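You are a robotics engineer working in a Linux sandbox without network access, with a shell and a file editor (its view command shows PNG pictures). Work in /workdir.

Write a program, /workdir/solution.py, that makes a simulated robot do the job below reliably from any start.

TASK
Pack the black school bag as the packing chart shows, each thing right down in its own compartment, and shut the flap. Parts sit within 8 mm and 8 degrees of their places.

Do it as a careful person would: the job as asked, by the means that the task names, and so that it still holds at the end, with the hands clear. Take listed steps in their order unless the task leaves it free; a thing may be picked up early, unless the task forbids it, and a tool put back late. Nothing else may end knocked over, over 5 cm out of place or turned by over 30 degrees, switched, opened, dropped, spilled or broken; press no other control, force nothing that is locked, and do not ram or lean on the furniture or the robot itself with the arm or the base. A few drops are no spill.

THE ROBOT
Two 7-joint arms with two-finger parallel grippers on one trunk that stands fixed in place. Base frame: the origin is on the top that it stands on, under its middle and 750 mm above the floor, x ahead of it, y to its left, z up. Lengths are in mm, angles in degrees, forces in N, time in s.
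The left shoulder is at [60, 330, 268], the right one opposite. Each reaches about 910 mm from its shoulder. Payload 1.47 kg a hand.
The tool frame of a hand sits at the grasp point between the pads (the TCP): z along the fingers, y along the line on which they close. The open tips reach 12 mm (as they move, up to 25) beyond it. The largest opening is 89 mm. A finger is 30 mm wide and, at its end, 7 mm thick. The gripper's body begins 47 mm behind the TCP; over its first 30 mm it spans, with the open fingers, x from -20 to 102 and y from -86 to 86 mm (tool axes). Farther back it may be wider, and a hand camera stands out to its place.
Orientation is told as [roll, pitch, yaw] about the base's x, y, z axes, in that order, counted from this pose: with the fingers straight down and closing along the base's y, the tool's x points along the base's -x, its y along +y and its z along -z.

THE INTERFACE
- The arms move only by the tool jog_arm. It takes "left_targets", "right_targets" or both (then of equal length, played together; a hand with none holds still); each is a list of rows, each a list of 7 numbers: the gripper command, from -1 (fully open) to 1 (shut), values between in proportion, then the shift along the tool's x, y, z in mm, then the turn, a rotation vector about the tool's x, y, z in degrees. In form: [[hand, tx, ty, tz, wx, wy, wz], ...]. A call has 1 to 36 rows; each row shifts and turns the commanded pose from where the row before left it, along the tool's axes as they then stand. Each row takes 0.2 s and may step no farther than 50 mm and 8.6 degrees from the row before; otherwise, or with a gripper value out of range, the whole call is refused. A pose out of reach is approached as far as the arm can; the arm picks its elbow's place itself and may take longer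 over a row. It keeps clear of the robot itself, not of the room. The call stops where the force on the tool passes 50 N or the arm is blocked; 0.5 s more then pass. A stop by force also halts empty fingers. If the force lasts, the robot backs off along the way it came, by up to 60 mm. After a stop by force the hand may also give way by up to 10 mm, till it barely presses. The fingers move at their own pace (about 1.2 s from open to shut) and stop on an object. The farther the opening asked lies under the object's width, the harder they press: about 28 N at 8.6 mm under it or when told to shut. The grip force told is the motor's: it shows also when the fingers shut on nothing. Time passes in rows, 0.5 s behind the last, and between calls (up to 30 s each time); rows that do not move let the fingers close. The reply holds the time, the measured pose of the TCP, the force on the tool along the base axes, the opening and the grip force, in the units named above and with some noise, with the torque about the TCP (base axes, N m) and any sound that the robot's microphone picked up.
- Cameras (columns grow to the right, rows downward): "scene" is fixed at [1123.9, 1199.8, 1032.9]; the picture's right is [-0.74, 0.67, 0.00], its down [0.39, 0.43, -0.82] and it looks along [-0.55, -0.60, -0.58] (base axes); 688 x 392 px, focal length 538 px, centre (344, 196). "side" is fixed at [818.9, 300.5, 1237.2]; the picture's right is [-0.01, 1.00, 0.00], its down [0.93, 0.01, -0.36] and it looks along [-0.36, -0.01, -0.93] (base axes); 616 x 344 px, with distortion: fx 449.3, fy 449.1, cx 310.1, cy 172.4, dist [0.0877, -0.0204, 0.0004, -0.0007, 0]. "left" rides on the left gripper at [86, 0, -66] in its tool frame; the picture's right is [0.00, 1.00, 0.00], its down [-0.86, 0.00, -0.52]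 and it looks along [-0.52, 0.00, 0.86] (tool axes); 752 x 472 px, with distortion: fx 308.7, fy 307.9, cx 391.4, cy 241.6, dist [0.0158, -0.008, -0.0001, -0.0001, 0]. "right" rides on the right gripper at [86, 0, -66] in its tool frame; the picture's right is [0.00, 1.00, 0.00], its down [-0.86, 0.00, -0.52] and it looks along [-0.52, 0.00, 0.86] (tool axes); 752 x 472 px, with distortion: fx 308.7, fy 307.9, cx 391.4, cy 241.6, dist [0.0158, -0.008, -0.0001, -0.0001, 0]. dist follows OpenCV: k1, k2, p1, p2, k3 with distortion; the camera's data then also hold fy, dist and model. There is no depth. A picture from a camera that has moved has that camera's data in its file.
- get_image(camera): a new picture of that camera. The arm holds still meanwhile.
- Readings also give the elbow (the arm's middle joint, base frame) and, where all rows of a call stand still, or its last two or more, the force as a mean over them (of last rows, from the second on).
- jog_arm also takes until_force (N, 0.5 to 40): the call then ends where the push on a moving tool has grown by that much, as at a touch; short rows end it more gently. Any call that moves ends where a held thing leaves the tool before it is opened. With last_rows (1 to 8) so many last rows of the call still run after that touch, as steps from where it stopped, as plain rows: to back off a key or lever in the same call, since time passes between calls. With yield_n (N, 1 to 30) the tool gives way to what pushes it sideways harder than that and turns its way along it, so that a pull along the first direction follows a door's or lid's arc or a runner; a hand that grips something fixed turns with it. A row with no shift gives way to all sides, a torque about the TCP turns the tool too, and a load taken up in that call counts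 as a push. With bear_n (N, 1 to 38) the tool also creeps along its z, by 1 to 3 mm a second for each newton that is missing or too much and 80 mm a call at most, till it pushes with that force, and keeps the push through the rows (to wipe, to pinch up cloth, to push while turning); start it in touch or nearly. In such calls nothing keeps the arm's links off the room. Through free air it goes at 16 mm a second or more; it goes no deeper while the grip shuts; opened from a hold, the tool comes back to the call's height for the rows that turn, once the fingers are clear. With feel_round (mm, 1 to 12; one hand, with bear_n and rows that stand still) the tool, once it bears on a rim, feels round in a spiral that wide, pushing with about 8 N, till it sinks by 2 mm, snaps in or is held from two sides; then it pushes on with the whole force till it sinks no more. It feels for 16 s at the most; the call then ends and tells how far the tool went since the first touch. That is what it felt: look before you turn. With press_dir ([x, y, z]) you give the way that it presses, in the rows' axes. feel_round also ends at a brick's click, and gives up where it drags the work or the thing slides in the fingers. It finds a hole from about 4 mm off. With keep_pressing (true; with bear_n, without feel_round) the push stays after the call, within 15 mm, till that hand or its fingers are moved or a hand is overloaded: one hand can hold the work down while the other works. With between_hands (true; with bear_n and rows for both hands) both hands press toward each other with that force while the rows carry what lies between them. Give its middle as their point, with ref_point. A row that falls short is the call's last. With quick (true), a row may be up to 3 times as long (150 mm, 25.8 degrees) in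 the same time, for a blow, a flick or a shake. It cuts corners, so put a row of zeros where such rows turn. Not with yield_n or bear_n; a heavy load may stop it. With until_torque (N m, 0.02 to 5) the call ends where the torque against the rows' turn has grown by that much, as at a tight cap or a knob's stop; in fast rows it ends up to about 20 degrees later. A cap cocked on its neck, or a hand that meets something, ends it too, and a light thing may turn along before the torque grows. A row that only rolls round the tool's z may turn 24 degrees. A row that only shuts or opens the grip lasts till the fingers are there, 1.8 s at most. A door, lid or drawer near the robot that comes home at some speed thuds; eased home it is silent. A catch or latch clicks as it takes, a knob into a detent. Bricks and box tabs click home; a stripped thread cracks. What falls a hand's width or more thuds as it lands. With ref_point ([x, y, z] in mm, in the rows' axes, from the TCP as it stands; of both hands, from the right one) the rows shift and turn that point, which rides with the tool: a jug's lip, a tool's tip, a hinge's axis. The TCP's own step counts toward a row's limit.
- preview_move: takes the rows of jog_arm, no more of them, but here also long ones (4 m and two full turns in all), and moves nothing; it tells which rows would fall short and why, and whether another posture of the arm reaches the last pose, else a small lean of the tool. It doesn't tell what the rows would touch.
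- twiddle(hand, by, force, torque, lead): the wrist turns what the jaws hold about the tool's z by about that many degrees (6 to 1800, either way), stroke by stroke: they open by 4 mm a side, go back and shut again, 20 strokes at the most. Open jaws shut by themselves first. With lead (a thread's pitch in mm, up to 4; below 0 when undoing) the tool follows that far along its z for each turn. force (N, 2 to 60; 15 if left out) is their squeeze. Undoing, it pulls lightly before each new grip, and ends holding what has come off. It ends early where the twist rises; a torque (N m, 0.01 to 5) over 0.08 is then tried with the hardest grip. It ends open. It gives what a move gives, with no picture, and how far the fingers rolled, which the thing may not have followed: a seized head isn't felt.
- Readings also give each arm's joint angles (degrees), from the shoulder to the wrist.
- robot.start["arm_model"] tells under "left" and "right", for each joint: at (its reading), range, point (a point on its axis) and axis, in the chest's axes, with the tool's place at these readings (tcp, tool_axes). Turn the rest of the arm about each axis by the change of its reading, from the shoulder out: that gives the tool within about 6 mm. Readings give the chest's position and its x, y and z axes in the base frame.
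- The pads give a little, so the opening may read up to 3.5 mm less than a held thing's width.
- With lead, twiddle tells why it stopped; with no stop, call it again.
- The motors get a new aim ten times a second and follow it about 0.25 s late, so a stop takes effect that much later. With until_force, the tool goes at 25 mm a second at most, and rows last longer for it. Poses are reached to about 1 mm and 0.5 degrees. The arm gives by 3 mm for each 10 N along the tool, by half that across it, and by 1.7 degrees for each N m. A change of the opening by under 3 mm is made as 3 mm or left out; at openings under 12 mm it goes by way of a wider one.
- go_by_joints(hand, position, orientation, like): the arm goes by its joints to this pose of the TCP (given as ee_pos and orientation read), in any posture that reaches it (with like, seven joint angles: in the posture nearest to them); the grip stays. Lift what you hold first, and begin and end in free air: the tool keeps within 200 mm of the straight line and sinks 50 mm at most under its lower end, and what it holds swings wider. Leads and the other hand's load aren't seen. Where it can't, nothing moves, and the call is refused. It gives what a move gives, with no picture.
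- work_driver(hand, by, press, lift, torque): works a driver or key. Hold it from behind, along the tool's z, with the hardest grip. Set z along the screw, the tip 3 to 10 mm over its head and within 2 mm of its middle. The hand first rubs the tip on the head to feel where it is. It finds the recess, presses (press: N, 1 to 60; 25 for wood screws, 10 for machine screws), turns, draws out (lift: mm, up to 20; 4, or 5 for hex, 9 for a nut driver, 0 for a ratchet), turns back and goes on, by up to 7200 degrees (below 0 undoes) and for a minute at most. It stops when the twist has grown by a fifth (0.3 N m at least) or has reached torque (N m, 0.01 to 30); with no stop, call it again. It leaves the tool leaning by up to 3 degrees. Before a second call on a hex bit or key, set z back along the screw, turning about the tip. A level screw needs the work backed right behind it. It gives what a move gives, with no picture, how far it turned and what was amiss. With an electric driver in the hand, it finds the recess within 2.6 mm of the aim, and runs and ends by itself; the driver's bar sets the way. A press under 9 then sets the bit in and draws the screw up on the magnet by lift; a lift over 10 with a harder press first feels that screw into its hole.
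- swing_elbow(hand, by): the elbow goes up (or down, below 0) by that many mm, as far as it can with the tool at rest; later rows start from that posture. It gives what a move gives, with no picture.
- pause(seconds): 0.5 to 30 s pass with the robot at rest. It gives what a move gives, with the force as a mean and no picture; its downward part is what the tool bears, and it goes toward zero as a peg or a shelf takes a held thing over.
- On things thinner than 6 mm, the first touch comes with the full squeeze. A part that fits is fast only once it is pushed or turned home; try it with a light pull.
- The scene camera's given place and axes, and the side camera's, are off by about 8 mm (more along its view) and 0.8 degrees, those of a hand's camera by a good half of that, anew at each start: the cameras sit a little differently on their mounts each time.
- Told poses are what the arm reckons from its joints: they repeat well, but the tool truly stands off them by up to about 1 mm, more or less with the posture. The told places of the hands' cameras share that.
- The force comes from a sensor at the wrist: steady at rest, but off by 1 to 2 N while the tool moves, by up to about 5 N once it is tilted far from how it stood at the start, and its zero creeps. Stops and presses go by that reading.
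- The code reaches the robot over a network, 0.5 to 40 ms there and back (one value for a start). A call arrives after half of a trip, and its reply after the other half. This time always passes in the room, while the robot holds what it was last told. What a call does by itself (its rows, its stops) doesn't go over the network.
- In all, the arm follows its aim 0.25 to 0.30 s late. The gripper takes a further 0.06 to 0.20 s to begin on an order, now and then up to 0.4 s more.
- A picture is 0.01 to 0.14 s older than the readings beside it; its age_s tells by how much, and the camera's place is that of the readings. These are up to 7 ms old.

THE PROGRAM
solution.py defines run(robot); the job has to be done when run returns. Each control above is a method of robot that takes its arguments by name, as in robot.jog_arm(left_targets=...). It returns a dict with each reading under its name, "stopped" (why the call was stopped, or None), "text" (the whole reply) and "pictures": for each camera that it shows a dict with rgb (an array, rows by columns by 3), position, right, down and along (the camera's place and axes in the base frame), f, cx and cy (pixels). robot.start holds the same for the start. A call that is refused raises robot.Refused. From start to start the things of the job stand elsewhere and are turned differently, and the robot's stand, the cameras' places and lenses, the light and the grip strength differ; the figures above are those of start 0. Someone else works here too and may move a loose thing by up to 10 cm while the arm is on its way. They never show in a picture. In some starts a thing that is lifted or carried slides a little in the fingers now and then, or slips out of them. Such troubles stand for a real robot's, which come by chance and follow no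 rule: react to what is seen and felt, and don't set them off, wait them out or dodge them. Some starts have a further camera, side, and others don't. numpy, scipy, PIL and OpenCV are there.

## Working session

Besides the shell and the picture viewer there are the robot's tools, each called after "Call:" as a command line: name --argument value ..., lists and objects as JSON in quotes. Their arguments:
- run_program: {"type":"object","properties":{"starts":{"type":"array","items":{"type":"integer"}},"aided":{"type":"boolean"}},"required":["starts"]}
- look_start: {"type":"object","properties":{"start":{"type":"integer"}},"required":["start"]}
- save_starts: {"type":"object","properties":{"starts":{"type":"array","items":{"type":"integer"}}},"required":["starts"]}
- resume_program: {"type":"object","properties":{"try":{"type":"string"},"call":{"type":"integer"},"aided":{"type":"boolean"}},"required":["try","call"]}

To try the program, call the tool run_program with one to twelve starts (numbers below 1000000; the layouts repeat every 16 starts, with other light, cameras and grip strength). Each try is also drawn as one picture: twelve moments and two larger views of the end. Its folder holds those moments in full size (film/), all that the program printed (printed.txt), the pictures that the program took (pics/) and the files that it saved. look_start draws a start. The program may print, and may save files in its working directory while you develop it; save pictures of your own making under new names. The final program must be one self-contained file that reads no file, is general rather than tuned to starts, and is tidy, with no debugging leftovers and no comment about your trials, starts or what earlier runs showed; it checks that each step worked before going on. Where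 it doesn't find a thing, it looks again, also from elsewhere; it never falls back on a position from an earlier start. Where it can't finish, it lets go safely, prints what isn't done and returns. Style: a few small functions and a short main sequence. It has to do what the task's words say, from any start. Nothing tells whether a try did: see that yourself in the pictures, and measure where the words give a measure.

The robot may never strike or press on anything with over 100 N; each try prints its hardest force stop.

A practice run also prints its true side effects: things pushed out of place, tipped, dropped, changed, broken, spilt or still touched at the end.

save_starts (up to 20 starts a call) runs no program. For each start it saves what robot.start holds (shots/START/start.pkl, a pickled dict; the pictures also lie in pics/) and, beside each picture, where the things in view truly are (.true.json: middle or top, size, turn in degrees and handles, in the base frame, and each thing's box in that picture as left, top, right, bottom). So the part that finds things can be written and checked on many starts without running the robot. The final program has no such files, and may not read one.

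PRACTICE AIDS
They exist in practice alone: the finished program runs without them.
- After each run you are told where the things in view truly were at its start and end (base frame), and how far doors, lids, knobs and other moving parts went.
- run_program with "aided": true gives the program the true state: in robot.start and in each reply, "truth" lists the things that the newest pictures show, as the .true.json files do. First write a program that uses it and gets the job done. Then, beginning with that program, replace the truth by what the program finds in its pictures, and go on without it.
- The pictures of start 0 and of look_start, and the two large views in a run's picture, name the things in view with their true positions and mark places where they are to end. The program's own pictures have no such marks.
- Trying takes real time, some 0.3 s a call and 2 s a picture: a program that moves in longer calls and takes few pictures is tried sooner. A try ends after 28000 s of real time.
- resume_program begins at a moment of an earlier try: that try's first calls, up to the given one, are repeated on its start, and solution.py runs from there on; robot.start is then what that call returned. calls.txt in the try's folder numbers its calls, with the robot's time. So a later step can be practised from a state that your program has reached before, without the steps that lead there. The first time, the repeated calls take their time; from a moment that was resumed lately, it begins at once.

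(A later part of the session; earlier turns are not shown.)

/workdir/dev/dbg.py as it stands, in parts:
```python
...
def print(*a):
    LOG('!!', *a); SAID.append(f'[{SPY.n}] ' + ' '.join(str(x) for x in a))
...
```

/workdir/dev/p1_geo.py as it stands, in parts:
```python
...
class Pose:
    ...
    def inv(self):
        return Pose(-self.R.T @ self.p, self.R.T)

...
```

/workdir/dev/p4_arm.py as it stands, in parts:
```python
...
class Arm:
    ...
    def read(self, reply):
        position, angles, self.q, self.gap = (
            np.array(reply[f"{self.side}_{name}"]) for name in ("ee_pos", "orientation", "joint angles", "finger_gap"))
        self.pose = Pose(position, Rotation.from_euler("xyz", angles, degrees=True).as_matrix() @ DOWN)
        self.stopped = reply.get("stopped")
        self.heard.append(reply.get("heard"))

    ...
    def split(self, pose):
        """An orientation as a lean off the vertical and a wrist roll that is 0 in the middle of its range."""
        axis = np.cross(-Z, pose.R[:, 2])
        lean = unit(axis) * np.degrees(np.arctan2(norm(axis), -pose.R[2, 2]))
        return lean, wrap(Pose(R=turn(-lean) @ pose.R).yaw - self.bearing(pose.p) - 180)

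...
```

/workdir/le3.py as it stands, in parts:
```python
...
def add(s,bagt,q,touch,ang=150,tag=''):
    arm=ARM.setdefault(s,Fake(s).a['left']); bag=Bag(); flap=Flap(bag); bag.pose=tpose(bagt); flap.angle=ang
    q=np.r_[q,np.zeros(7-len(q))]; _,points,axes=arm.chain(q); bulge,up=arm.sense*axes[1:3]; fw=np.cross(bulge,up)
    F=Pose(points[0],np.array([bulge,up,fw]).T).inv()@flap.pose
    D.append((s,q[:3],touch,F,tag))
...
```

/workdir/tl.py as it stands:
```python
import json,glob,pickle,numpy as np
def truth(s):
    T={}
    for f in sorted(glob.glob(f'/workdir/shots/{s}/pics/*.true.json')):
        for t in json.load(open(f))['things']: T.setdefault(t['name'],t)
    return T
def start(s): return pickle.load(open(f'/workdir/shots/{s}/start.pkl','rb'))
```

```bash
cd /workdir && awk '/\[4[6-9]\]/{p=1} /\[62\]/{p=0} p' runs/014_start8/log.txt | cut -c1-230; grep -n 'recognise red' -A9 runs/014_start8/log.txt | tail -12 | cut -c1-200; cat dry.py | head -70
```

```text
  [46] 88.6 jog_ L [357.5, 464.9, 276.5] [-0.2, 11.9, -90.1] F[-0.1, 0.0, -0.1] gap 88.8 q[-17, -33, 0, 140, -12, 70, 77] 
  [47] 91.3 go_b L [444.4, 505.8, 214.4] [0.0, -1.9, -179.9] F[-0.2, -0.1, -0.2] gap 88.8 q[-21, -7, -3, 126, -1, 62, -23] 
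  [49] 94.2 go_b L [435.3, 471.4, 211.6] [-0.1, 12.0, -89.9] F[-0.1, 0.2, -0.1] gap 88.8 q[-15, -14, 0, 136, -14, 56, 83] 
recognise flowered pencil case True 0.41 [437.8 505.1  19.6] [-67.5  70.3  67.5] ['48:0.43', '50:0.71'] err [ 0.8 -0.9 -0.4] yaw 178.0 tilt 90
  [51] 100.8 go_b L [440.5, 570.8, 164.5] [-0.1, 33.8, 87.6] F[-0.4, -0.2, -0.4] gap 88.8 q[-20, 21, -27, 104, 30, 87, -150] 
  [52] 102.0 jog_ L [440.5, 570.7, 164.5] [0.0, 33.8, 87.6] F[-0.1, -0.1, -0.2] gap 74.0 q[-20, 21, -27, 104, 30, 86, -150] 
follow take flowered pencil case 0.64 [438.  506.3  19.2] [-67.5  70.3  67.5] ['53:0.64'] err [ 1.   0.3 -0.8] yaw 178.0 tilt 90
  [54] 103.3 jog_ L [441.5, 570.9, 77.5] [0.1, 34.0, 87.1] F[0.1, -0.1, 0.2] gap 74.0 q[-22, 29, -25, 107, 34, 77, -156] 
follow take flowered pencil case 0.71 [437.7 505.3  17. ] [-67.3  70.3  67.5] ['55:0.71'] err [ 0.7 -0.7 -3. ] yaw 178.0 tilt 90
  [56] 106.0 jog_ L [441.2, 570.2, 33.9] [-0.3, 33.9, 87.2] F[-0.2, 0.0, -0.1] gap 74.0 q[-23, 34, -23, 108, 37, 72, -159] ['the left upper arm leant on something, up to 26 N']
     T flowered pencil case -> [439.0, 505.0, 20.0] 177.0 90 
  [57] 107.9 jog_ L [441.8, 570.7, 33.7] [-0.3, 33.8, 87.4] F[0.0, -0.4, 0.4] gap 54.0 q[-23, 34, -23, 108, 37, 72, -159] ['the left upper arm leant on something, up to 26 N']
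     T flowered pencil case -> [439.0, 505.0, 313.0] 177.0 90 
  [58] 110.9 jog_ L [442.0, 570.7, 326.9] [0.1, 33.9, 87.7] F[0.0, -0.2, -1.4] gap 54.0 q[-23, 16, -26, 84, 28, 108, -140] ['the left upper arm leant on something, up to 25 N']
     T flowered pencil case -> [436.0, 552.0, 284.0] 45.0 0 
  [59] 116.2 go_b L [426.8, 561.6, 349.2] [-0.4, -56.0, -44.8] F[0.3, -0.2, -1.4] gap 54.0 q[-11, -10, -45, 118, 48, 85, 68] 
     T flowered pencil case -> [436.0, 552.0, 144.0] 45.0 0 
  [60] 117.8 jog_ L [426.6, 561.2, 209.9] [-0.1, -56.0, -44.9] F[0.2, 0.0, -0.8] gap 54.0 q[-12, 4, -46, 128, 58, 79, 48] 
follow regard flowered pencil case 0.7 [439.1 550.3 144.2] [ -0.3  -0.8 -44.8] ['61:0.65', '62:0.65'] err [ 3.1 -0.7  0.2] yaw 45.0 tilt 0
regard flowered pencil case slide [-0.3 -0.2 -0.2  0.1 -0.8  0. ] err [ 3.1 -0.7  0.2] yaw 45.0 tilt 0 bag err [ 1.  -0.1 -0. ] yaw 91.0 tilt 0
     T flowered pencil case -> [437.0, 551.0, 99.0] 45.0 1 
  [63] 120.4 jog_ L [427.6, 559.6, 164.8] [0.1, -55.5, -45.1] F[0.2, -0.2, -0.9] gap 54.0 q[-13, 10, -45, 130, 63, 78, 41] 
     T flowered pencil case -> [438.0, 551.0, 83.0] 45.0 1 
  [64] 123.0 jog_ L [428.1, 559.6, 148.7] [0.1, -55.5, -45.1] F[0.1, -0.3, 0.4] gap 54.0 q[-14, 13, -45, 130, 65, 78, 38] ['stopped in row 11 (left hand): the force on the tool changed by as much as was asked; the ']
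  [65] 124.2 jog_ L [428.1, 559.5, 148.6] [0.0, -55.5, -45.1] F[0.2, -0.3, -0.1] gap 72.0 q[-14, 13, -45, 130, 65, 78, 38] 
  [66] 125.6 jog_ L [392.8, 594.7, 183.1] [0.1, -55.5, -45.1] F[0.3, -0.2, -0.6] gap 72.0 q[-18, 11, -48, 126, 58, 84, 40] 
  [67] 127.1 jog_ L [393.7, 593.8, 330.5] [0.0, -55.4, -45.1] F[0.0, -0.3, 0.1] gap 72.0 q[-16, -5, -47, 117, 48, 90, 62] 
  [68] 128.3 jog_ L [393.7, 594.0, 330.0] [0.1, -55.4, -45.1] F[-0.1, -0.2, -0.1] gap 88.8 q[-16, -5, -47, 117, 48, 90, 62] 
  [69] 130.8 go_b L [450.4, 549.4, 340.7] [0.1, -1.8, -179.8] F[-0.1, 0.0, 0.0] gap 88.8 q[1, -5, -28, 103, -3, 83, -26] 
  [71] 133.6 go_b L [440.1, 515.3, 337.5] [0.0, 12.0, -89.9] F[-0.1, 0.3, 0.1] gap 88.8 q[-17, -15, -3, 116, -12, 75, 73] 
recognise flowered pencil case True 0.46 [440.8 550.   82.6] [  0.   -0.3 -52.6] ['70:0.73', '72:0.61'] err [ 3.8 -1.  -0.4] yaw 44.0 tilt 0
  [73] 136.8 go_b L [440.4, 549.7, 276.1] [0.2, 0.2, -142.6] F[0.0, 0.2, -0.5] gap 88.8 q[-8, -8, -21, 117, -3, 70, 10] 
  [74] 138.2 jog_ L [440.5, 549.7, 276.0] [0.2, 0.2, -142.5] F[0.1, 0.0, 0.0] gap 52.0 q[-8, -8, -21, 117, -3, 70, 10] 
follow take flowered pencil case 0.32 [439.3 550.2  82.9] [ -0.   -0.3 -51.9] ['75:0.32'] err [ 2.3 -0.8 -0.1] yaw 44.0 tilt 0
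  [76] 139.3 jog_ L [438.9, 551.2, 211.1] [0.2, 0.0, -137.9] F[0.1, 0.2, -0.4] gap 52.0 q[-9, -5, -21, 125, -2, 60, 13] 
follow take flowered pencil case 0.65 [436.  549.3  81.9] [  0.1   0.  -46.1] ['77:0.65'] err [-1.  -1.7 -1.1] yaw 44.0 tilt 0
  [78] 142.0 jog_ L [437.0, 550.1, 164.6] [0.1, -0.2, -135.4] F[0.1, 0.2, -0.2] gap 52.0 q[-9, -2, -21, 130, -1, 52, 15] 
  [79] 143.4 jog_ L [437.0, 550.0, 164.7] [0.1, -0.2, -135.4] F[0.1, -0.2, -0.1] gap 32.0 q[-9, -2, -21, 130, -1, 52, 15] 
     T flowered pencil case -> [437.0, 551.0, 143.0] 44.0 0 
  [80] 144.7 jog_ L [436.3, 549.7, 224.4] [0.1, -0.3, -135.4] F[0.0, -0.1, -1.1] gap 32.0 q[-9, -6, -20, 124, -2, 62, 16] 
     T flowered pencil case -> [371.0, 307.0, 281.0] 90.0 0 
  [81] 148.7 jog_ L [370.8, 305.7, 362.6] [0.2, 0.1, -90.1] F[0.2, 0.0, -0.9] gap 32.0 q[-5, -32, 7, 124, 4, 88, 90] 
follow regard flowered pencil case 0.81 [371.5 305.6 279.9] [ 0.7  0.  -0.1] ['82:0.69', '83:0.83'] err [ 0.5 -1.4 -1.1] yaw 90.0 tilt 0
follow track_bag school bag 0.91 [341.7 188.4  -0. ] [-0.   0.   0.3] ['82:0.89', '83:0.91'] err [ 0.7  1.4 -0. ] yaw 91.0 tilt 0
regard flowered pencil case slide [ 0.2 -0.3  1.5  0.6  0.2  0.1] err [ 0.6 -1.2 -0.3] yaw 90.0 tilt 0 bag err [ 0.6  1.6 -0. ] yaw 91.0 tilt 0
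     T flowered pencil case -> [370.0, 310.0, 269.0] 90.0 0 
  [84] 150.3 jog_ L [369.9, 309.3, 350.8] [0.4, -0.4, -89.6] F[0.0, 0.1, -0.8] gap 32.0 q[-6, -33, 6, 127, 4, 86, 90] 
     T flowered pencil case -> [371.0, 310.0, 216.0] 90.0 0 
  [85] 153.1 jog_ L [370.6, 308.8, 297.3] [0.4, -0.4, -89.6] F[-0.1, 0.0, -1.2] gap 32.0 q[-6, -34, 7, 136, 4, 77, 90] 
follow regard flowered pencil case 0.8 [371.8 307.7 214.7] [ 0.3 -0.   0.4] ['86:0.74', '87:0.76'] err [ 0.8 -2.3 -1.3] yaw 90.0 tilt 0
follow track_bag school bag 0.91 [341.7 188.5  -0. ] [-0.   0.   0.2] ['86:0.89', '87:0.92'] err [ 0.7  1.5 -0. ] yaw 91.0 tilt 0
regard flowered pencil case slide [ 0.1 -0.3 -0.6 -0.   0.1 -0.1] err [ 0.8 -2.1 -1.2] yaw 90.0 tilt 0 bag err [ 0.7  1.4 -0. ] yaw 91.0 tilt 0
     T flowered pencil case -> [370.0, 310.0, 208.0] 90.0 0 
  [88] 155.0 jog_ L [370.4, 308.8, 289.6] [0.4, -0.4, -89.6] F[0.1, -0.1, -1.2] gap 32.0 q[-6, -34, 7, 137, 4, 76, 90] 
     T flowered pencil case -> [371.0, 310.0, 175.0] 90.0 0 
  [89] 158.4 jog_ L [370.4, 308.9, 256.2] [0.4, -0.4, -89.6] F[0.2, 0.3, -0.6] gap 32.0 q[-6, -33, 8, 142, 5, 70, 90] 
     T flowered pencil case -> [372.0, 309.0, 85.0] 90.0 0 
  [90] 162.8 jog_ L [371.2, 307.7, 166.8] [0.4, -0.4, -89.6] F[0.3, 0.1, -0.8] gap 32.0 q[-6, -28, 9, 153, 6, 54, 90] 
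lower flowered pencil case True [ 1.1 -1.  -0.7  0.2 -0.   0.2] err [ 0.4 -2.2 -0.7] yaw 90.0 tilt 0
  [91] 163.7 jog_ L [371.2, 307.7, 166.8] [0.4, -0.4, -89.6] F[0.3, 0.0, 0.0] gap 39.2 q[-6, -28, 9, 153, 6, 54, 90] 
  [92] 165.3 jog_ L [371.3, 308.1, 207.0] [0.4, -0.4, -89.6] F[0.1, -0.2, 0.0] gap 39.2 q[-4, -31, 7, 149, 5, 62, 90] 
  [93] 166.7 jog_ L [371.4, 308.3, 331.0] [0.5, -0.4, -89.6] F[0.1, -0.3, 0.1] gap 39.2 q[-5, -33, 6, 130, 4, 83, 90] 
  [94] 168.2 jog_ L [371.6, 308.4, 331.1] [0.5, -0.4, -89.6] F[0.0, 0.0, -0.6] gap 88.8 q[-5, -33, 6, 130, 4, 83, 90] 
follow track_bag school bag 0.93 [341.5 188.5  -0. ] [-0.   0.   0.2] ['95:0.89', '96:0.95'] err [ 0.5  1.5 -0. ] yaw 91.0 tilt 0
follow seated flowered pencil case 0.72 [372.2 307.5  84.1] [ 0.1  0.3 -0. ] ['95:0.70', '96:0.56'] err [ 0.2 -0.5 -0.9] yaw 90.0 tilt 0
seated flowered pencil case True [ 1.1 -0.4 -0.9  0.1  0.3 -0.2] err [ 0.2 -0.5 -0.9] yaw 90.0 tilt 0
  [97] 170.1 jog_ L [371.6, 308.4, 331.1] [0.5, -0.4, -89.6] F[0.0, 0.0, -0.2] gap 88.8 q[-5, -33, 6, 130, 4, 83, 90] 
  [98] 173.3 go_b L [305.6, 575.0, 338.8] [-0.2, -1.9, -179.9] F[0.1, 0.1, -0.1] gap 88.8 q[-19, -26, -19, 122, -10, 84, -35] 
  [100] 176.2 go_b L [295.9, 540.3, 335.5] [0.1, 12.1, -90.1] F[-0.1, 0.0, 0.0] gap 88.8 q[-11, -40, -16, 134, -22, 81, 69] 
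recognise teal flask True 0.5 [295.7 573.9  82.2] [ -0.1  -0.  -46.1] ['99:0.83', '101:0.46'] err [ 1.7 -1.1  0.2] yaw 88.0 tilt 0
  [102] 180.6 go_b L [296.0, 573.9, 274.2] [0.0, -0.1, 133.7] F[0.0, 0.0, -0.2] gap 88.8 q[4, -37, -39, 134, -23, 77, -70] 
  [103] 182.0 jog_ L [296.0, 573.9, 274.1] [-0.1, -0.1, 133.8] F[0.0, -0.2, -0.2] gap 62.0 q[4, -37, -39, 134, -23, 77, -70] 
follow take teal flask 0.72 [295.5 574.3  82.4] [ -0.   -0.2 -47.6] ['104:0.72'] err [ 1.5 -0.7  0.4] yaw 88.0 tilt 0
  [105] 183.1 jog_ L [295.1, 573.8, 208.8] [-0.1, 0.2, 131.6] F[0.0, 0.1, -0.8] gap 62.0 q[4, -35, -44, 143, -26, 66, -72] 
follow take teal flask 0.58 [294.8 574.6  82.8] [ -0.   -0.4 -49.2] ['106:0.58'] err [ 0.8 -0.4  0.8] yaw 88.0 tilt 0
  [107] 185.6 jog_ L [295.7, 574.2, 164.3] [-0.2, 0.2, 130.0] F[0.2, 0.0, -0.1] gap 62.0 q[4, -31, -48, 148, -27, 57, -74] 
  [108] 187.0 jog_ L [295.6, 574.1, 164.2] [-0.2, 0.2, 130.0] F[0.2, -0.5, 0.3] gap 41.2 q[4, -31, -48, 148, -27, 57, -74] 
     T small teal flask -> [294.0, 575.0, 142.0] 88.0 0 
  [109] 188.4 jog_ L [295.5, 574.0, 224.3] [-0.2, 0.2, 130.0] F[0.5, -0.1, -1.7] gap 41.2 q[3, -36, -43, 141, -25, 69, -74] 
     T small teal flask -> [315.0, 307.0, 277.0] 138.0 0 
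  [110] 192.5 jog_ L [316.4, 306.8, 358.7] [-0.3, 0.1, -179.7] F[0.1, -0.1, -1.9] gap 41.2 q[-1, -43, 4, 131, 2, 91, 2] 
follow regard teal flask 0.56 [315.3 307.  276.8] [ 0.1 -0.6  0.1] ['111:0.58', '112:0.48'] err [ 0.3 -0.  -0.2] yaw 138.0 tilt 0
follow track_bag school bag 0.86 [341.5 187.3  -0. ] [-0.   0.   0.1] ['111:0.86', '112:0.83'] err [ 0.5  0.3 -0. ] yaw 91.0 tilt 0
regard teal flask slide [-0.9 -0.1 -0.6 -0.  -0.6 -0. ] err [ 0.4 -0.1 -0.1] yaw 138.0 tilt 0 bag err [ 0.4 -0.2 -0. ] yaw 91.0 tilt 0
     T small teal flask -> [316.0, 306.0, 267.0] 138.0 1 
  [113] 194.4 jog_ L [318.1, 306.3, 349.5] [-0.1, -0.3, -179.7] F[0.0, -0.3, -1.9] gap 41.2 q[-1, -42, 4, 132, 2, 90, 2] 
     T small teal flask -> [316.0, 305.0, 213.0] 138.0 1 
  [114] 197.2 jog_ L [317.9, 306.0, 295.7] [-0.1, -0.3, -179.7] F[0.0, 0.1, -1.9] gap 41.2 q[0, -44, 4, 142, 3, 82, 2] 
follow regard teal flask 0.57 [316.4 305.9 213.5] [-0.  -0.5  0.1] ['115:0.61', '116:0.46'] err [0.4 0.9 0.5] yaw 138.0 tilt 1
follow track_bag school bag 0.93 [341.1 186.1  -0. ] [-0.  0.  0.] ['115:0.96', '116:0.88'] err [ 0.1 -0.9 -0. ] yaw 91.0 tilt 0
regard teal flask slide [-0.   0.  -0.3  0.1 -0.2 -0. ] err [0.3 0.9 0.7] yaw 138.0 tilt 1 bag err [ 0.1 -1.1 -0. ] yaw 91.0 tilt 0
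     T small teal flask -> [315.0, 305.0, 206.0] 138.0 1 
  [117] 199.3 jog_ L [318.0, 306.0, 287.9] [0.1, -0.8, -179.7] F[0.4, -0.1, -1.6] gap 41.2 q[0, -44, 4, 143, 3, 81, 2] 
     T small teal flask -> [314.0, 305.0, 172.0] 138.0 1 
  [118] 202.7 jog_ L [317.0, 305.7, 254.3] [0.1, -0.8, -179.7] F[0.2, 0.1, -2.0] gap 41.2 q[0, -44, 4, 149, 3, 76, 2] 
     T small teal flask -> [315.0, 305.0, 115.0] 138.0 1 
  [119] 205.7 jog_ L [317.8, 305.9, 197.4] [0.1, -0.8, -179.7] F[0.2, 0.0, -1.8] gap 41.2 q[0, -42, 5, 157, 4, 66, 2] 
lower teal flask True [-0.6  0.2 31.4 -0.2  0.1  0.1] err [0.5 0.5 0.4] yaw 138.0 tilt 1
     T small teal flask -> [313.0, 304.0, 84.0] 135.0 0 
  [120] 206.6 jog_ L [317.9, 305.9, 197.7] [0.1, -0.8, -179.7] F[0.1, -0.5, -0.2] gap 48.8 q[0, -42, 5, 157, 4, 66, 2] 
  [121] 208.2 jog_ L [317.9, 305.9, 238.0] [0.1, -0.8, -179.7] F[0.5, 0.0, -0.1] gap 48.8 q[0, -44, 4, 151, 3, 73, 2] 
  [122] 209.4 jog_ L [317.2, 305.5, 329.7] [0.1, -0.7, -179.7] F[0.1, 0.5, -0.3] gap 48.8 q[0, -43, 4, 136, 3, 88, 2] 
  [123] 210.7 jog_ L [317.2, 305.5, 329.7] [0.1, -0.7, -179.7] F[0.2, 0.0, -0.3] gap 88.8 q[0, -43, 4, 136, 3, 88, 2] 
follow track_bag school bag 0.92 [341.2 185.9  -0. ] [-0.  0. -0.] ['124:0.96', '125:0.86'] err [ 0.2 -1.1 -0. ] yaw 91.0 tilt 0
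follow seated teal flask 0.73 [315.3 304.4  84.7] [ 0.8 -0.6 -0.1] ['124:0.80', '125:0.63'] err [2.3 0.4 0.7] yaw 135.0 tilt 0
seated teal flask True [-0.9 -0.7  0.7  0.8 -0.6 -0. ] err [2.3 0.4 0.7] yaw 135.0 tilt 0
  [126] 213.6 go_b L [474.4, 322.8, 378.1] [0.0, -42.0, -132.0] F[-0.2, 0.2, -0.4] gap 88.8 q[-11, 16, -4, 77, 27, 122, 40] 
  [127] 214.3 jog_ R [475.3, 51.3, 378.6] [0.1, -42.1, 131.9] F[0.1, -0.2, 0.0] gap 88.8 q[24, 24, 2, 69, 40, 99, 76] 
  [128] 216.3 go_b R [451.7, -161.8, 343.4] [-0.3, -1.9, 179.9] F[0.2, 0.1, 0.1] gap 88.8 q[24, -9, -1, 107, 1, 83, 23] 
  [130] 219.1 go_b R [442.4, -126.7, 339.7] [-0.2, 12.1, 90.0] F[0.1, -0.3, 0.1] gap 88.8 q[23, -4, 10, 102, -10, 88, 124] 
recognise pencil tin True 0.61 [ 442.1 -160.7   85.7] [-0.1  0.2 -9.9] ['129:0.58', '131:0.54'] err [ 0.1 -0.7 -2.3] yaw 81.0 tilt 0
  [132] 224.8 go_b R [441.7, -166.8, 280.1] [-0.3, 14.0, -99.8] F[0.1, -0.2, 0.3] gap 88.8 q[16, -17, 0, 128, 14, 64, -69] 
  [133] 226.3 jog_ R [441.8, -166.8, 280.1] [-0.3, 14.0, -99.9] F[0.1, -0.2, 0.3] gap 43.6 q[16, -17, 0, 128, 14, 64, -69] 
follow take pencil tin 0.76 [ 441.8 -162.8   84.7] [ 0.1  0.  -9.7] ['134:0.76'] err [-0.2 -2.8 -3.3] yaw 81.0 tilt 0
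  [135] 227.4 jog_ R [440.9, -168.1, 213.7] [-0.2, 14.2, -100.4] F[0.1, -0.2, 0.0] gap 43.6 q[17, -14, 0, 136, 16, 52, -72] 
follow take pencil tin 0.72 [ 441.2 -162.4   84.2] [ 0.5 -0.  -9.9] ['136:0.72'] err [-0.8 -2.4 -3.8] yaw 81.0 tilt 0
  [137] 230.1 jog_ R [440.8, -168.5, 168.1] [-0.1, 14.9, -99.8] F[0.3, -0.3, 0.5] gap 43.6 q[18, -10, 0, 141, 19, 44, -76] 
  [138] 231.5 jog_ R [440.5, -168.8, 168.0] [-0.1, 14.9, -99.9] F[0.3, -0.2, 0.1] gap 24.0 q[18, -10, 0, 141, 19, 44, -76] 
     T small pencil tin -> [442.0, -160.0, 148.0] 80.0 0 
  [139] 233.2 jog_ R [440.2, -168.9, 228.1] [-0.1, 14.9, -99.9] F[0.1, -0.2, -1.1] gap 24.0 q[17, -16, 0, 135, 16, 55, -72] 
     T small pencil tin -> [397.0, 230.0, 285.0] 90.0 0 
  [140] 237.2 jog_ R [396.4, 221.3, 364.6] [-0.1, 14.6, -89.9] F[0.6, -0.3, -0.8] gap 24.0 q[42, 28, 22, 63, -3, 78, -30] 
follow regard pencil tin 0.65 [396.4 228.2 280.7] [-0.1  0.   0. ] ['141:0.61', '142:0.62'] err [-0.6 -0.8 -3.3] yaw 90.0 tilt 0
follow track_bag school bag 0.81 [341.7 186.5  -0. ] [-0.   0.   0.1] ['141:0.86', '142:0.68'] err [ 0.7 -0.5 -0. ] yaw 91.0 tilt 0
regard pencil tin slide [-0.2  0.4 -0.  -0.4 -0.1 -0.1] err [-0.7 -0.9 -3.7] yaw 90.0 tilt 0 bag err [ 0.9 -0.5 -0. ] yaw 91.0 tilt 0
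     T small pencil tin -> [398.0, 230.0, 274.0] 91.0 0 
  [143] 238.8 jog_ R [397.9, 221.4, 354.3] [-0.1, 14.6, -89.4] F[0.3, -0.1, -1.3] gap 24.0 q[41, 28, 22, 65, -2, 77, -31] 
     T small pencil tin -> [398.0, 230.0, 221.0] 91.0 0 
  [144] 241.6 jog_ R [397.8, 221.9, 301.0] [-0.1, 14.6, -89.4] F[0.3, -0.2, -0.8] gap 24.0 q[40, 26, 22, 76, -2, 67, -32] 
follow regard pencil tin 0.78 [397.6 228.2 219.2] [-0.3 -0.   0.3] ['145:0.71', '146:0.76'] err [-0.4 -1.8 -1.8] yaw 91.0 tilt 0
follow track_bag school bag 0.79 [341.8 186.4  -0. ] [-0.   0.   0.3] ['145:0.81', '146:0.74'] err [ 0.8 -0.6 -0. ] yaw 91.0 tilt 0
regard pencil tin slide [ 0.1 -0.5  2.3 -0.4 -0.1 -0.2] err [-0.3 -1.7 -2. ] yaw 91.0 tilt 0 bag err [ 0.7 -0.7 -0. ] yaw 91.0 tilt 0
< truncated lines 133-278 >
...8] 403.5 jog_ R [322.2, 151.7, 330.5] [-0.2, -0.3, -89.7] F[0.2, -0.2, 0.5] gap 13.6 q[48, 15, 17, 82, -4, 84, -26] 
  [249] 405.3 jog_ R [322.0, 151.5, 329.2] [-0.2, -0.4, -89.7] F[0.1, 0.0, 0.2] gap 88.8 q[48, 15, 17, 82, -4, 84, -26] 
follow track_bag school bag 0.55 [342.5 185.8  -0. ] [-0.   0.   0.1] ['250:0.71', '251:0.44'] err [ 1.5 -1.1 -0. ] yaw 91.0 tilt 0
follow seated white magazine 0.72 [321.  152.3  83. ] [-0.1  0.2  0.1] ['250:0.88', '251:0.46'] err [ 1.   0.3 -1. ] yaw 91.0 tilt 0
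seated white magazine True [ 0.  -0.7 -1.  -0.1  0.2  0.1] err [ 1.   0.3 -1. ] yaw 91.0 tilt 0
  [252] 406.8 jog_ R [322.0, 151.5, 329.2] [-0.3, -0.4, -89.7] F[0.0, 0.0, 0.3] gap 88.8 q[48, 15, 17, 82, -4, 84, -26] 
  [253] 408.9 go_b R [261.8, -129.1, 343.2] [0.0, -1.8, 179.8] F[0.6, 0.1, 0.3] gap 88.8 q[42, -36, 2, 130, 2, 88, 43] 
  [255] 411.8 go_b R [253.0, -94.1, 339.7] [-0.1, 12.1, 89.9] F[0.3, -0.1, 0.2] gap 88.8 q[58, -25, -1, 122, -7, 94, 147] 
recognise document case True 0.69 [ 253.2 -129.9   86.9] [-0.  -0.2 -9.8] ['254:0.78', '256:0.76'] err [ 0.2 -0.9 -2.1] yaw 81.0 tilt 0
  [257] 418.6 go_b R [252.5, -130.1, 282.4] [0.2, 0.0, -99.8] F[0.3, 0.1, 0.3] gap 88.8 q[71, -43, -18, 142, -13, 80, -20] 
  [258] 420.2 jog_ R [252.7, -130.1, 282.4] [0.2, 0.0, -99.8] F[0.3, 0.0, 0.4] gap 37.6 q[71, -43, -18, 142, -13, 80, -20] 
follow take document case 0.65 [ 252.9 -131.1   87.3] [ 0.  -0.3 -9.8] ['259:0.65'] err [-0.1 -2.1 -1.7] yaw 81.0 tilt 0
  [260] 421.3 jog_ R [252.9, -129.7, 218.0] [0.1, -0.1, -99.9] F[0.1, 0.0, 0.1] gap 37.6 q[70, -42, -20, 152, -14, 69, -20] 
follow take document case 0.72 [ 252.7 -131.1   87.8] [ 0.1 -0.4 -9.8] ['261:0.72'] err [-0.3 -2.1 -1.2] yaw 81.0 tilt 0
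  [262] 423.9 jog_ R [252.7, -129.8, 172.7] [0.2, -0.1, -99.8] F[0.4, -0.1, 0.2] gap 37.6 q[69, -38, -22, 158, -16, 60, -21] 
  [263] 425.3 jog_ R [252.6, -129.8, 172.8] [0.2, -0.1, -99.7] F[0.3, 0.1, 0.2] gap 18.0 q[69, -38, -22, 158, -16, 60, -21] 
     T frosted document case -> [253.0, -129.0, 149.0] 80.0 0 
  [264] 426.6 jog_ R [253.0, -129.7, 233.0] [0.2, 0.0, -99.9] F[0.2, -0.1, -1.8] gap 18.0 q[70, -42, -20, 150, -14, 71, -21] 
     T frosted document case -> [298.0, 154.0, 282.0] 90.0 1 
  [265] 430.2 jog_ R [298.7, 153.7, 365.9] [-0.2, -0.2, -89.7] F[0.0, 0.1, -1.8] gap 18.0 q[80, 15, -20, 77, 5, 90, -30] 
follow regard document case 0.91 [298.9 155.1 281.3] [-0.2  0.   0.1] ['266:0.89', '267:0.86'] err [ 0.9  1.1 -0.7] yaw 90.0 tilt 1
follow track_bag school bag 0.63 [343.2 186.1  -0. ] [-0.   0.   0.1] ['266:0.72', '267:0.20'] err [ 2.2 -0.9 -0. ] yaw 91.0 tilt 0
regard document case slide [ 0.1  1.5  1.1 -0.4 -0.1 -0.1] err [ 0.9  1.2 -0.4] yaw 90.0 tilt 1 bag err [ 2.5 -0.9 -0. ] yaw 91.0 tilt 0
     T frosted document case -> [299.0, 152.0, 272.0] 90.0 1 
  [268] 431.6 jog_ R [299.9, 151.1, 355.3] [-0.2, -0.2, -89.7] F[0.3, 0.0, -1.8] gap 18.0 q[80, 14, -20, 80, 5, 88, -30] 
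     T frosted document case -> [300.0, 152.0, 217.0] 90.0 1 
  [269] 434.4 jog_ R [300.1, 151.3, 301.0] [-0.2, -0.2, -89.7] F[0.2, -0.1, -1.8] gap 18.0 q[80, 13, -19, 90, 4, 78, -30] 
follow regard document case 0.86 [300.3 152.6 216.1] [ 0. -0.  0.] ['270:0.82', '271:0.86'] err [ 0.3  0.6 -0.9] yaw 90.0 tilt 1
follow track_bag school bag 0.65 [343.7 186.1  -0. ] [-0.   0.   0.2] ['270:0.70', '271:0.17'] err [ 2.7 -0.9 -0. ] yaw 91.0 tilt 0
regard document case slide [ 0.  -0.4 -0.4  0.2 -0.   0. ] err [ 0.3  0.4 -0.7] yaw 90.0 tilt 1 bag err [ 2.7 -0.9 -0. ] yaw 91.0 tilt 0
     T frosted document case -> [299.0, 153.0, 210.0] 90.0 1 
  [272] 436.2 jog_ R [299.8, 152.4, 293.9] [-0.2, -0.2, -89.7] F[0.3, 0.2, -1.5] gap 18.0 q[80, 13, -19, 91, 4, 77, -30] 
     T frosted document case -> [299.0, 153.0, 176.0] 90.0 1 
  [273] 439.6 jog_ R [299.7, 152.2, 260.4] [-0.2, -0.2, -89.7] F[0.3, 0.1, -1.7] gap 18.0 q[80, 13, -18, 96, 4, 72, -30] 
     T frosted document case -> [299.0, 152.0, 127.0] 90.0 1 
  [274] 442.3 jog_ R [299.8, 151.2, 210.5] [-0.3, -0.3, -89.7] F[0.0, 0.1, -1.5] gap 18.0 q[79, 15, -17, 102, 5, 64, -30] 
lower document case True [ 0.1 -1.1 38.8 -0.1  0.1 -0.1] err [ 0.9  0.2 -1.2] yaw 90.0 tilt 1
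     T frosted document case -> [297.0, 152.0, 87.0] 91.0 0 
  [275] 443.5 jog_ R [299.7, 151.2, 210.5] [-0.2, -0.2, -89.7] F[0.3, 0.1, 0.3] gap 24.4 q[79, 14, -17, 102, 5, 64, -30] 
  [276] 445.1 jog_ R [300.0, 151.2, 251.2] [-0.2, -0.2, -89.7] F[0.4, 0.1, 0.1] gap 24.4 q[79, 13, -17, 98, 4, 70, -30] 
  [277] 446.2 jog_ R [299.7, 151.3, 330.6] [-0.2, -0.2, -89.7] F[0.3, 0.0, 0.0] gap 24.4 q[77, 13, -16, 85, 4, 83, -29] 
  [278] 448.0 jog_ R [299.9, 151.3, 330.9] [-0.2, -0.2, -89.7] F[0.4, 0.1, 0.4] gap 88.8 q[77, 13, -16, 85, 4, 83, -29] 
follow track_bag school bag 0.59 [339.6 185.9  -0. ] [-0.  -0.   0.1] ['279:0.51', '280:0.64'] err [-1.4 -1.1 -0. ] yaw 91.0 tilt 0
follow seated document case 0.92 [296.8 152.4  85.1] [-0.1  0.7  0.1] ['279:0.89', '280:0.89'] err [-0.2  0.4 -1.9] yaw 91.0 tilt 0
seated document case True [ 1.1 -0.5 -1.9 -0.1  0.7 -0.1] err [-0.2  0.4 -1.9] yaw 91.0 tilt 0
  [281] 451.4 go_b R [472.5, 49.8, 378.1] [-0.2, -42.0, 132.2] F[0.5, -0.3, -0.1] gap 88.8 q[27, 23, -2, 71, 41, 98, 75] 
  [282] 452.1 jog_ L [474.0, 322.0, 378.4] [0.1, -42.0, -132.1] F[0.0, 0.4, 0.0] gap 88.8 q[-11, 15, -4, 77, 27, 122, 40] 
  [283] 454.1 go_b L [366.9, 499.1, 279.7] [0.3, -2.2, -179.8] F[0.4, 0.1, 0.2] gap 88.8 q[-4, -25, -20, 130, -9, 75, -20] 
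  [285] 456.8 go_b L [356.9, 464.9, 276.8] [-0.1, 11.9, -90.1] F[0.3, 0.2, -0.2] gap 88.8 q[-17, -33, 0, 140, -12, 70, 77] 
recognise red dictionary True 0.91 [357.4 498.7  51.6] [ 0.1 -0.1 -2.4] ['284:0.90', '286:0.86'] err [ 0.4 -1.3 -2.4] yaw 88.0 tilt 0
  [287] 458.9 go_b L [357.0, 498.8, 216.3] [0.1, -0.1, -92.4] F[0.4, 0.0, 0.1] gap 88.8 q[-4, -27, -24, 142, -12, 63, 68] 
  [288] 460.3 jog_ L [357.2, 498.8, 216.3] [0.1, 0.0, -92.3] F[0.3, 0.1, 0.0] gap 51.6 q[-4, -27, -23, 142, -12, 63, 68] 
follow take red dictionary 0.8 [358.  497.7  52.5] [ 0.2 -0.2 -2.4] ['289:0.80'] err [ 1.  -2.3 -1.5] yaw 88.0 tilt 0
  [290] 461.4 jog_ L [357.8, 498.1, 151.3] [0.0, -0.1, -92.3] F[0.7, -0.1, 0.0] gap 51.6 q[-4, -21, -25, 149, -11, 50, 67] 
follow take red dictionary 0.83 [357.6 497.6  53. ] [ 0.3 -0.1 -2.3] ['291:0.83'] err [ 0.6 -2.4 -1. ] yaw 88.0 tilt 0
  [292] 463.9 jog_ L [357.2, 498.4, 107.4] [-0.2, 0.4, -92.4] F[0.1, 0.1, 0.3] gap 51.6 q[-4, -14, -26, 153, -10, 41, 66] 
  [293] 465.3 jog_ L [357.4, 498.1, 107.5] [-0.1, 0.4, -92.3] F[-0.1, 0.3, 0.1] gap 32.0 q[-4, -15, -26, 153, -10, 41, 66] 
     T red dictionary -> [357.0, 499.0, 114.0] 88.0 1 
  [294] 466.8 jog_ L [357.5, 497.7, 167.9] [-0.1, 0.4, -92.4] F[0.8, 0.1, -3.3] gap 32.0 q[-5, -22, -24, 148, -12, 54, 68] 
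     T red dictionary -> [394.0, 109.0, 251.0] 91.0 1 
  [295] 470.8 jog_ L [394.8, 108.1, 304.6] [-0.1, 0.0, -89.7] F[0.1, 0.3, -3.2] gap 32.0 q[13, -16, 18, 120, 5, 75, 119] 
follow regard red dictionary 0.69 [394.9 107.8 250.5] [-0.   0.1  0.2] ['296:0.53', '297:0.85'] err [-0.1 -1.2 -0.5] yaw 91.0 tilt 1
follow track_bag school bag 0.56 [341.5 185.5  -0. ] [-0.   0.   0.1] ['296:0.63', '297:0.29'] err [ 0.5 -1.5 -0. ] yaw 91.0 tilt 0
regard red dictionary slide [ 0.1 -0.2  0.9 -0.3  0.   0.3] err [ 0.1 -1.2 -0.6] yaw 91.0 tilt 1 bag err [ 1.  -1.6 -0. ] yaw 91.0 tilt 0
     T red dictionary -> [397.0, 109.0, 241.0] 90.0 1 
  [298] 472.1 jog_ L [397.5, 107.3, 294.0] [-0.2, 0.4, -90.2] F[0.6, 0.1, -3.5] gap 32.0 q[13, -15, 18, 121, 4, 74, 119] 
     T red dictionary -> [397.0, 109.0, 187.0] 90.0 1 
  [299] 474.9 jog_ L [397.5, 107.5, 239.6] [-0.2, 0.4, -90.2] F[0.2, -0.1, -3.0] gap 32.0 q[13, -13, 19, 128, 4, 65, 119] 
follow regard red dictionary 0.78 [397.7 107.6 185.7] [ 0.1  0.3 -0.2] ['300:0.72', '301:0.75'] err [ 0.7 -1.4 -1.3] yaw 90.0 tilt 1
follow track_bag school bag 0.71 [342.3 185.1  -0. ] [-0.   0.   0.1] ['300:0.84', '301:0.31'] err [ 1.3 -1.9 -0. ] yaw 91.0 tilt 0
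regard red dictionary slide [-0.   0.4  0.5  0.   0.2 -0. ] err [ 0.7 -1.1 -1.1] yaw 90.0 tilt 1 bag err [ 1.4 -2.  -0. ] yaw 91.0 tilt 0
     T red dictionary -> [398.0, 108.0, 178.0] 90.0 0 
  [302] 476.5 jog_ L [397.6, 106.9, 231.8] [0.4, 0.3, -90.2] F[0.7, 0.1, -3.3] gap 32.0 q[13, -13, 19, 130, 4, 63, 120] 
     T red dictionary -> [398.0, 108.0, 145.0] 90.0 0 
  [303] 479.8 jog_ L [397.5, 107.2, 197.8] [0.3, 0.3, -90.2] F[0.5, 0.3, -2.7] gap 32.0 q[13, -11, 20, 133, 4, 57, 120] 
     T red dictionary -> [398.0, 109.0, 116.0] 90.0 0 
  [304] 481.6 jog_ L [397.1, 107.7, 168.9] [0.3, 0.3, -90.2] F[0.3, -0.1, -3.3] gap 32.0 q[13, -9, 20, 136, 3, 52, 121] 
lower red dictionary True [-0.8  1.  25.2 -0.1 -0.2 -0.2] err [-0.2 -1.  -0.8] yaw 90.0 tilt 0
     T red dictionary -> [398.0, 108.0, 90.0] 89.0 0 
  [305] 482.8 jog_ L [397.2, 107.6, 169.2] [0.3, 0.3, -90.2] F[0.2, 0.1, 0.0] gap 38.4 q[13, -9, 20, 136, 3, 52, 121] 
  [306] 484.3 jog_ L [397.5, 107.2, 209.9] [0.4, 0.2, -90.2] F[0.0, 0.1, -0.2] gap 38.4 q[13, -12, 20, 132, 4, 59, 120] 
  [307] 485.7 jog_ L [397.7, 107.7, 330.9] [0.4, 0.2, -90.1] F[0.4, 0.7, -0.2] gap 38.4 q[12, -16, 19, 115, 5, 79, 119] 
  [308] 487.2 jog_ L [397.8, 107.5, 330.4] [0.3, 0.4, -90.1] F[0.4, 0.1, 0.2] gap 88.8 q[12, -16, 19, 115, 4, 79, 119] 
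follow track_bag school bag 0.66 [343.7 185.4  -0. ] [-0.   0.   0.2] ['309:0.77', '310:0.51'] err [ 2.7 -1.6 -0. ] yaw 91.0 tilt 0
follow seated red dictionary 0.91 [399.  107.   90.4] [-0.1  0.  -1.4] ['309:0.81', '310:0.90'] err [ 1.  -1.   0.4] yaw 89.0 tilt 0
seated red dictionary True [-1.  -0.6  0.4 -0.1  0.  -1.6] err [ 1.  -1.   0.4] yaw 89.0 tilt 0
  [311] 493.6 go_b L [475.2, 322.1, 378.8] [0.2, -41.9, -131.9] F[0.1, 0.7, -0.3] gap 88.8 q[13, 18, -34, 76, 32, 126, 34] 
flap open False 0.07 150.0
flap open False 0.1 150.0
  [314] 495.7 jog_ R [472.8, 50.0, 378.3] [-0.3, -42.0, 132.3] F[0.2, 0.1, 0.1] gap 0.0 q[27, 23, -2, 71, 41, 98, 75] 
  [315] 497.8 go_b R [408.7, 115.4, 313.1] [0.0, 0.0, 90.2] F[0.3, 0.1, 0.4] gap 0.0 q[53, 18, -2, 80, 0, 82, 141] 
  [316] 503.2 jog_ R [408.8, 115.4, 197.2] [0.1, 0.0, 90.3] F[0.2, -0.1, 0.3] gap 0.0 q[53, 20, -1, 96, 1, 64, 141] 
  [317] 504.7 jog_ R [408.5, 115.5, 331.4] [0.0, -0.1, 90.3] F[0.3, 0.2, 0.2] gap 0.0 q[53, 18, -1, 77, 0, 85, 142] 
!! Done.
57-  [54] 103.3 jog_ L [441.5, 570.9, 77.5] [0.1, 34.0, 87.1] F[0.1, -0.1, 0.2] gap 74.0 q[-22, 29, -25, 107, 34, 77, -156] 
--
376:recognise red dictionary True 0.91 [357.4 498.7  51.6] [ 0.1 -0.1 -2.4] ['284:0.90', '286:0.86'] err [ 0.4 -1.3 -2.4] yaw 88.0 tilt 0
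377-  [287] 458.9 go_b L [357.0, 498.8, 216.3] [0.1, -0.1, -92.4] F[0.4, 0.0, 0.1] gap 88.8 q[-4, -27, -24, 142, -12, 63, 68] 
378-  [288] 460.3 jog_ L [357.2, 498.8, 216.3] [0.1, 0.0, -92.3] F[0.3, 0.1, 0.0] gap 51.6 q[-4, -27, -23, 142, -12, 63, 68] 
379-follow take red dictionary 0.8 [358.  497.7  52.5] [ 0.2 -0.2 -2.4] ['289:0.80'] err [ 1.  -2.3 -1.5] yaw 88.0 tilt 0
380-  [290] 461.4 jog_ L [357.8, 498.1, 151.3] [0.0, -0.1, -92.3] F[0.7, -0.1, 0.0] gap 51.6 q[-4, -21, -25, 149, -11, 50, 67] 
381-follow take red dictionary 0.83 [357.6 497.6  53. ] [ 0.3 -0.1 -2.3] ['291:0.83'] err [ 0.6 -2.4 -1. ] yaw 88.0 tilt 0
382-  [292] 463.9 jog_ L [357.2, 498.4, 107.4] [-0.2, 0.4, -92.4] F[0.1, 0.1, 0.3] gap 51.6 q[-4, -14, -26, 153, -10, 41, 66] 
383-  [293] 465.3 jog_ L [357.4, 498.1, 107.5] [-0.1, 0.4, -92.3] F[-0.1, 0.3, 0.1] gap 32.0 q[-4, -15, -26, 153, -10, 41, 66] 
384-     T red dictionary -> [357.0, 499.0, 114.0] 88.0 1 
385-  [294] 466.8 jog_ L [357.5, 497.7, 167.9] [-0.1, 0.4, -92.4] F[0.8, 0.1, -3.3] gap 32.0 q[-5, -22, -24, 148, -12, 54, 68] 
import sys,time,pickle
for f in ('p1_geo','p2_models','p3_vision','p4_arm','p5_job'): exec(open(f'/workdir/dev/{f}.py').read())
import tl
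np.set_printoptions(precision=0,suppress=True,linewidth=200)
NAMES={'pencil tin':'small pencil tin','teal flask':'small teal flask','document case':'frosted document case'}
def tpose(t):
    if 'bag' in t['name']: return Pose(t['centre'],turn(Z*(t['yaw']-90))@turn(-Y*t['tilt'])) @ Pose(-Z*87)
    if 60<t.get('tilt',0)<120: return Pose(t['centre'],turn(Z*(t['yaw']-180))@np.array([-Z,-X,Y]).T)
    return Pose(t['centre'],turn(Z*(t['yaw']-90)))
class Fake:
    class Refused(Exception): pass
    def __init__(s,n):
        s.start=tl.start(n); s.T={k:tpose(t) for k,t in tl.truth(n).items() if 'flap' not in k}; s.a={h:Arm(s,h) for h in('left','right')}; s.n=0; s.worst=(99,); s.notes=[]
    def reply(s,stopped=None):
        r={'stopped':stopped,'heard':None,'text':''}; s.n+=1
        for h,a in s.a.items():
            r.update({h+'_ee_pos':a.pose.p,h+'_orientation':Rotation.from_matrix(a.pose.R@DOWN).as_euler('xyz',degrees=True),h+'_joint angles':a.q,h+'_finger_gap':a.gap,h+'_finger_force':0})
        return r
    def note(s,h):
        arm=getattr(SC,h); ob=SC.obstacles(arm,*SC.items)
        c=clearance(s.a[h].links(s.a[h].q),ob)
        if c<s.worst[0] and SC.bag.pose: s.worst=(round(c),h,s.a[h].q.round(),[f.function for f in inspect.stack(0)[3:7]])
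    def jog_arm(s,left_targets=None,right_targets=None,**k):
        h='left' if left_targets else 'right'; a=s.a[h]
        for row in left_targets or right_targets:
            assert norm(row[1:4])<=50 and norm(row[4:])<=8.6,row
            goal=a.pose.nudged(np.array(row[1:])); q=a.solve(a.q,goal,20); a.gap=(1-row[0])/2*89
            if q is None: s.notes.append(('short',h,a.q.round(),[f.function for f in inspect.stack(0)[2:5]])); return s.reply('short')
            a.q,a.pose=q,goal; s.note(h)
        return s.reply()
    def go_by_joints(s,hand,position,orientation,like):
        a=s.a[hand]; a.q=np.array(like); a.pose=Pose(position,Rotation.from_euler('xyz',orientation,degrees=True).as_matrix()@DOWN); s.note(hand); return s.reply()
import inspect
Scene.picture=lambda s,a:None
def recognise(V,t,o):
    if t.pose is None: t.pose=R.T[NAMES.get(t.name,t.name)]
    elif t.name!='school bag' and t.pose.R[2,2]>.9 and t.pose.p[2]<t.size[2]/2: t.pose=t.pose.at_height(t.size[2]/2+4)
    return True
follow=support=lambda *a,**k:1
fit=line_up=lambda *a,**k:None
def _chk(s): s.item.pose=s.arm.pose@s.grip.inv()
Hold.check=_chk
def flap_is_open(s):
    s.watch(s.left); s.nf=getattr(s,'nf',0)+1; s.flap.angle=150*(s.nf==1); return s.nf==1
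_S=Scene.__init__
def init(s,r):
    global SC; SC=s; _S(s,r)
Scene.__init__=init
_E=Scene.enter
def enter(s,arm,routes,gap,*but):
    t0=time.time(); n=R.n; who=inspect.stack(0)[1].function; cnt=[0]
    def counted():
        for r in routes: cnt[0]+=1; yield r
    tag=_E(s,arm,counted(),gap,*but)
    if VERB and (who!='face' or R.n-n>1 or cnt[0]>1): print('  ',who,arm.side,'routes',cnt[0],'swings',R.n-n,'q',arm.q.round(),'t',round(time.time()-t0,1))
    return tag
Scene.enter=enter
if __name__=='__main__':
    VERB='v' in sys.argv
    for n in [int(a) for a in sys.argv[1:] if a!='v']:
        R=Fake(n); t0=time.time(); print('start',n,end=' '); run(R); print('   calls',R.n,'cpu',round(time.time()-t0),'worst',R.worst,R.notes)
```

```bash
cd /workdir && cat > lg.sh <<'EOF'
#!/bin/sh
# lg.sh run from to [width]
python - "$@" <<'PY'
import sys,re
run,a,b=sys.argv[1],int(sys.argv[2]),int(sys.argv[3]); w=int(sys.argv[4]) if len(sys.argv)>4 else 170; n=0
for l in open(f'/workdir/runs/{run}/log.txt'):
    m=re.match(r'  \[(\d+)\]',l)
    if m: n=int(m.group(1))
    if a<=n<=b: print(re.sub(r'\s+',' ',re.sub(r'(?<=\d)\.\d(?=[,\]])','',l) if m else l).replace(', ',',')[:w])
PY
EOF
chmod +x lg.sh; cat le4.py; head -c 1500 le3.py
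```

```text
exec(open('/workdir/le3.py').read().split("if __name__=='__main__':\n  for")[0])
from scipy.optimize import minimize
def dist(F,B,h,d):
    boxes=[((0,-155,-1.5),(147,155,1.5)),((143.5,-155,-80),(147,155,0)),((147,-17,-d-12),(147+h,17,-d+12))]
    P=F.inv()@np.c_[B[:,:2],np.zeros(len(B))]
    return np.array([norm(P-np.clip(P,lo,hi),axis=1)-B[:,2] for lo,hi in np.array(boxes)])
B=np.array(eval(sys.argv[1]),float); h,d=map(float,sys.argv[2:4])
for s,q,touch,F,tag in D:
    c=dist(F,B,h,d); k=np.unravel_index(c.argmin(),c.shape)
    if touch or c.min()<4: print(s,q,'TOUCH' if touch else '     ',tag,round(c.min()),*k)
exec(open('/workdir/dry.py').read().split("if __name__")[0])
import json,re
D=[]
def add(s,bagt,q,touch,ang=150,tag=''):
    arm=ARM.setdefault(s,Fake(s).a['left']); bag=Bag(); flap=Flap(bag); bag.pose=tpose(bagt); flap.angle=ang
    q=np.r_[q,np.zeros(7-len(q))]; _,points,axes=arm.chain(q); bulge,up=arm.sense*axes[1:3]; fw=np.cross(bulge,up)
    F=Pose(points[0],np.array([bulge,up,fw]).T).inv()@flap.pose
    D.append((s,q[:3],touch,F,tag))
ARM={}
for s in (4,5):
    last=tl.truth(s)['school bag']
    for r in json.load(open(f'runs/011_start{s}/lean.json')):
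        ang=(r['flap'] or {}).get('now',150); moved=norm(np.subtract(r['bag']['centre'],last['centre']))>1.5; last=r['bag']
        add(s,r['bag'],np.array(r['q']),bool(moved or ang<149.5 or (r['leant'] and r['q'][1]>50)),ang,'exp')
for s,q,t in ((1,(-9,31,-41),'5N'),(1,(-11,36,-38),'37N'),(3,(2,48,-31),'21N'),(3,(-2,48,-32),'22N'),(4,(15,35,-17),'21N'),(4,(14,36,-16),'36N')):
    add(s,tl.truth(s)['school bag'],np.array(q),True,150,t)
add(1,tl.truth(1)['school bag'],np.array((-7,22,-44)),False,150,'')
if __name__=='__main__':
  for s,q,touch,F,tag in D:
    if q[1]>20:
        E=F@np.array([(147,y,-80) for y in range(-155,156)]); 
        print(s,q,'T' if touch else ' ',tag,*[E[abs(E[:,0]-b).argmin()] for b in (-40,0,40,80,120)],'mid',F@(147,0,-80))
```

```bash
cd /workdir && cat > le5.py <<'EOF'
exec(open('/workdir/le3.py').read().split("if __name__=='__main__':\n  for")[0])
import glob
for f in sorted(glob.glob('runs/01[2-9]_*/log.txt')+glob.glob('runs/0[2-9]?_*/log.txt')):
    if '013_' in f: continue
    s=int(f.split('start')[1].split('/')[0])%16; bag=dict(tl.truth(s)['school bag'])
    if s==2: continue
    for l in open(f):
        m=re.match(r'\s+T school bag -> (\[.*?\]) (\S+)',l)
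        if m: bag['centre'],bag['yaw']=eval(m.group(1)),float(m.group(2))
        m=re.match(r'  \[(\d+)\].* L .* q(\[[^\]]*\])',l)
        if m:
            q=eval(m.group(2)); lean=re.search(r'upper arm leant on something, up to (\d+)',l)
            if q[1]>10 or q[0]<-15: add(s,bag,np.array(q),bool(lean) ,150,f[5:8]+':'+m.group(1)+(' '+lean.group(1)+'N' if lean else ''))
def dist(F,B,h=18,d=62):
    boxes=[((0,-155,-1.5),(147,155,1.5)),((143.5,-155,-80),(147,155,0)),((147,-17,-d-12),(147+h,17,-d+12))]
    P=F.inv()@np.c_[B[:,:2],np.zeros(len(B))]
    return np.array([norm(P-np.clip(P,lo,hi),axis=1)-B[:,2] for lo,hi in np.array(boxes)])
B=np.array(((85, 0, 55), (40, 0, 55), (85, 40, 55), (80, 78, 58), (45, 115, 58), (0, 55, 54), (0, 110, 54), (0, 160, 58),(0, 215, 52), (0, 260, 48)),float)
if __name__=='__main__':
  seen=set()
  for s,q,touch,F,tag in D:
    c=dist(F,B); k=np.unravel_index(c.argmin(),c.shape)
    if (touch or c.min()<8) and (s,*q) not in seen: seen.add((s,*q)); print(s,q,'TOUCH' if touch else '-',tag,round(c.min()),*k)
EOF
python le5.py | column -c 200
```

```text
bash: column: command not found
Exception ignored on flushing sys.stdout:
BrokenPipeError: [Errno 32] Broken pipe
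```

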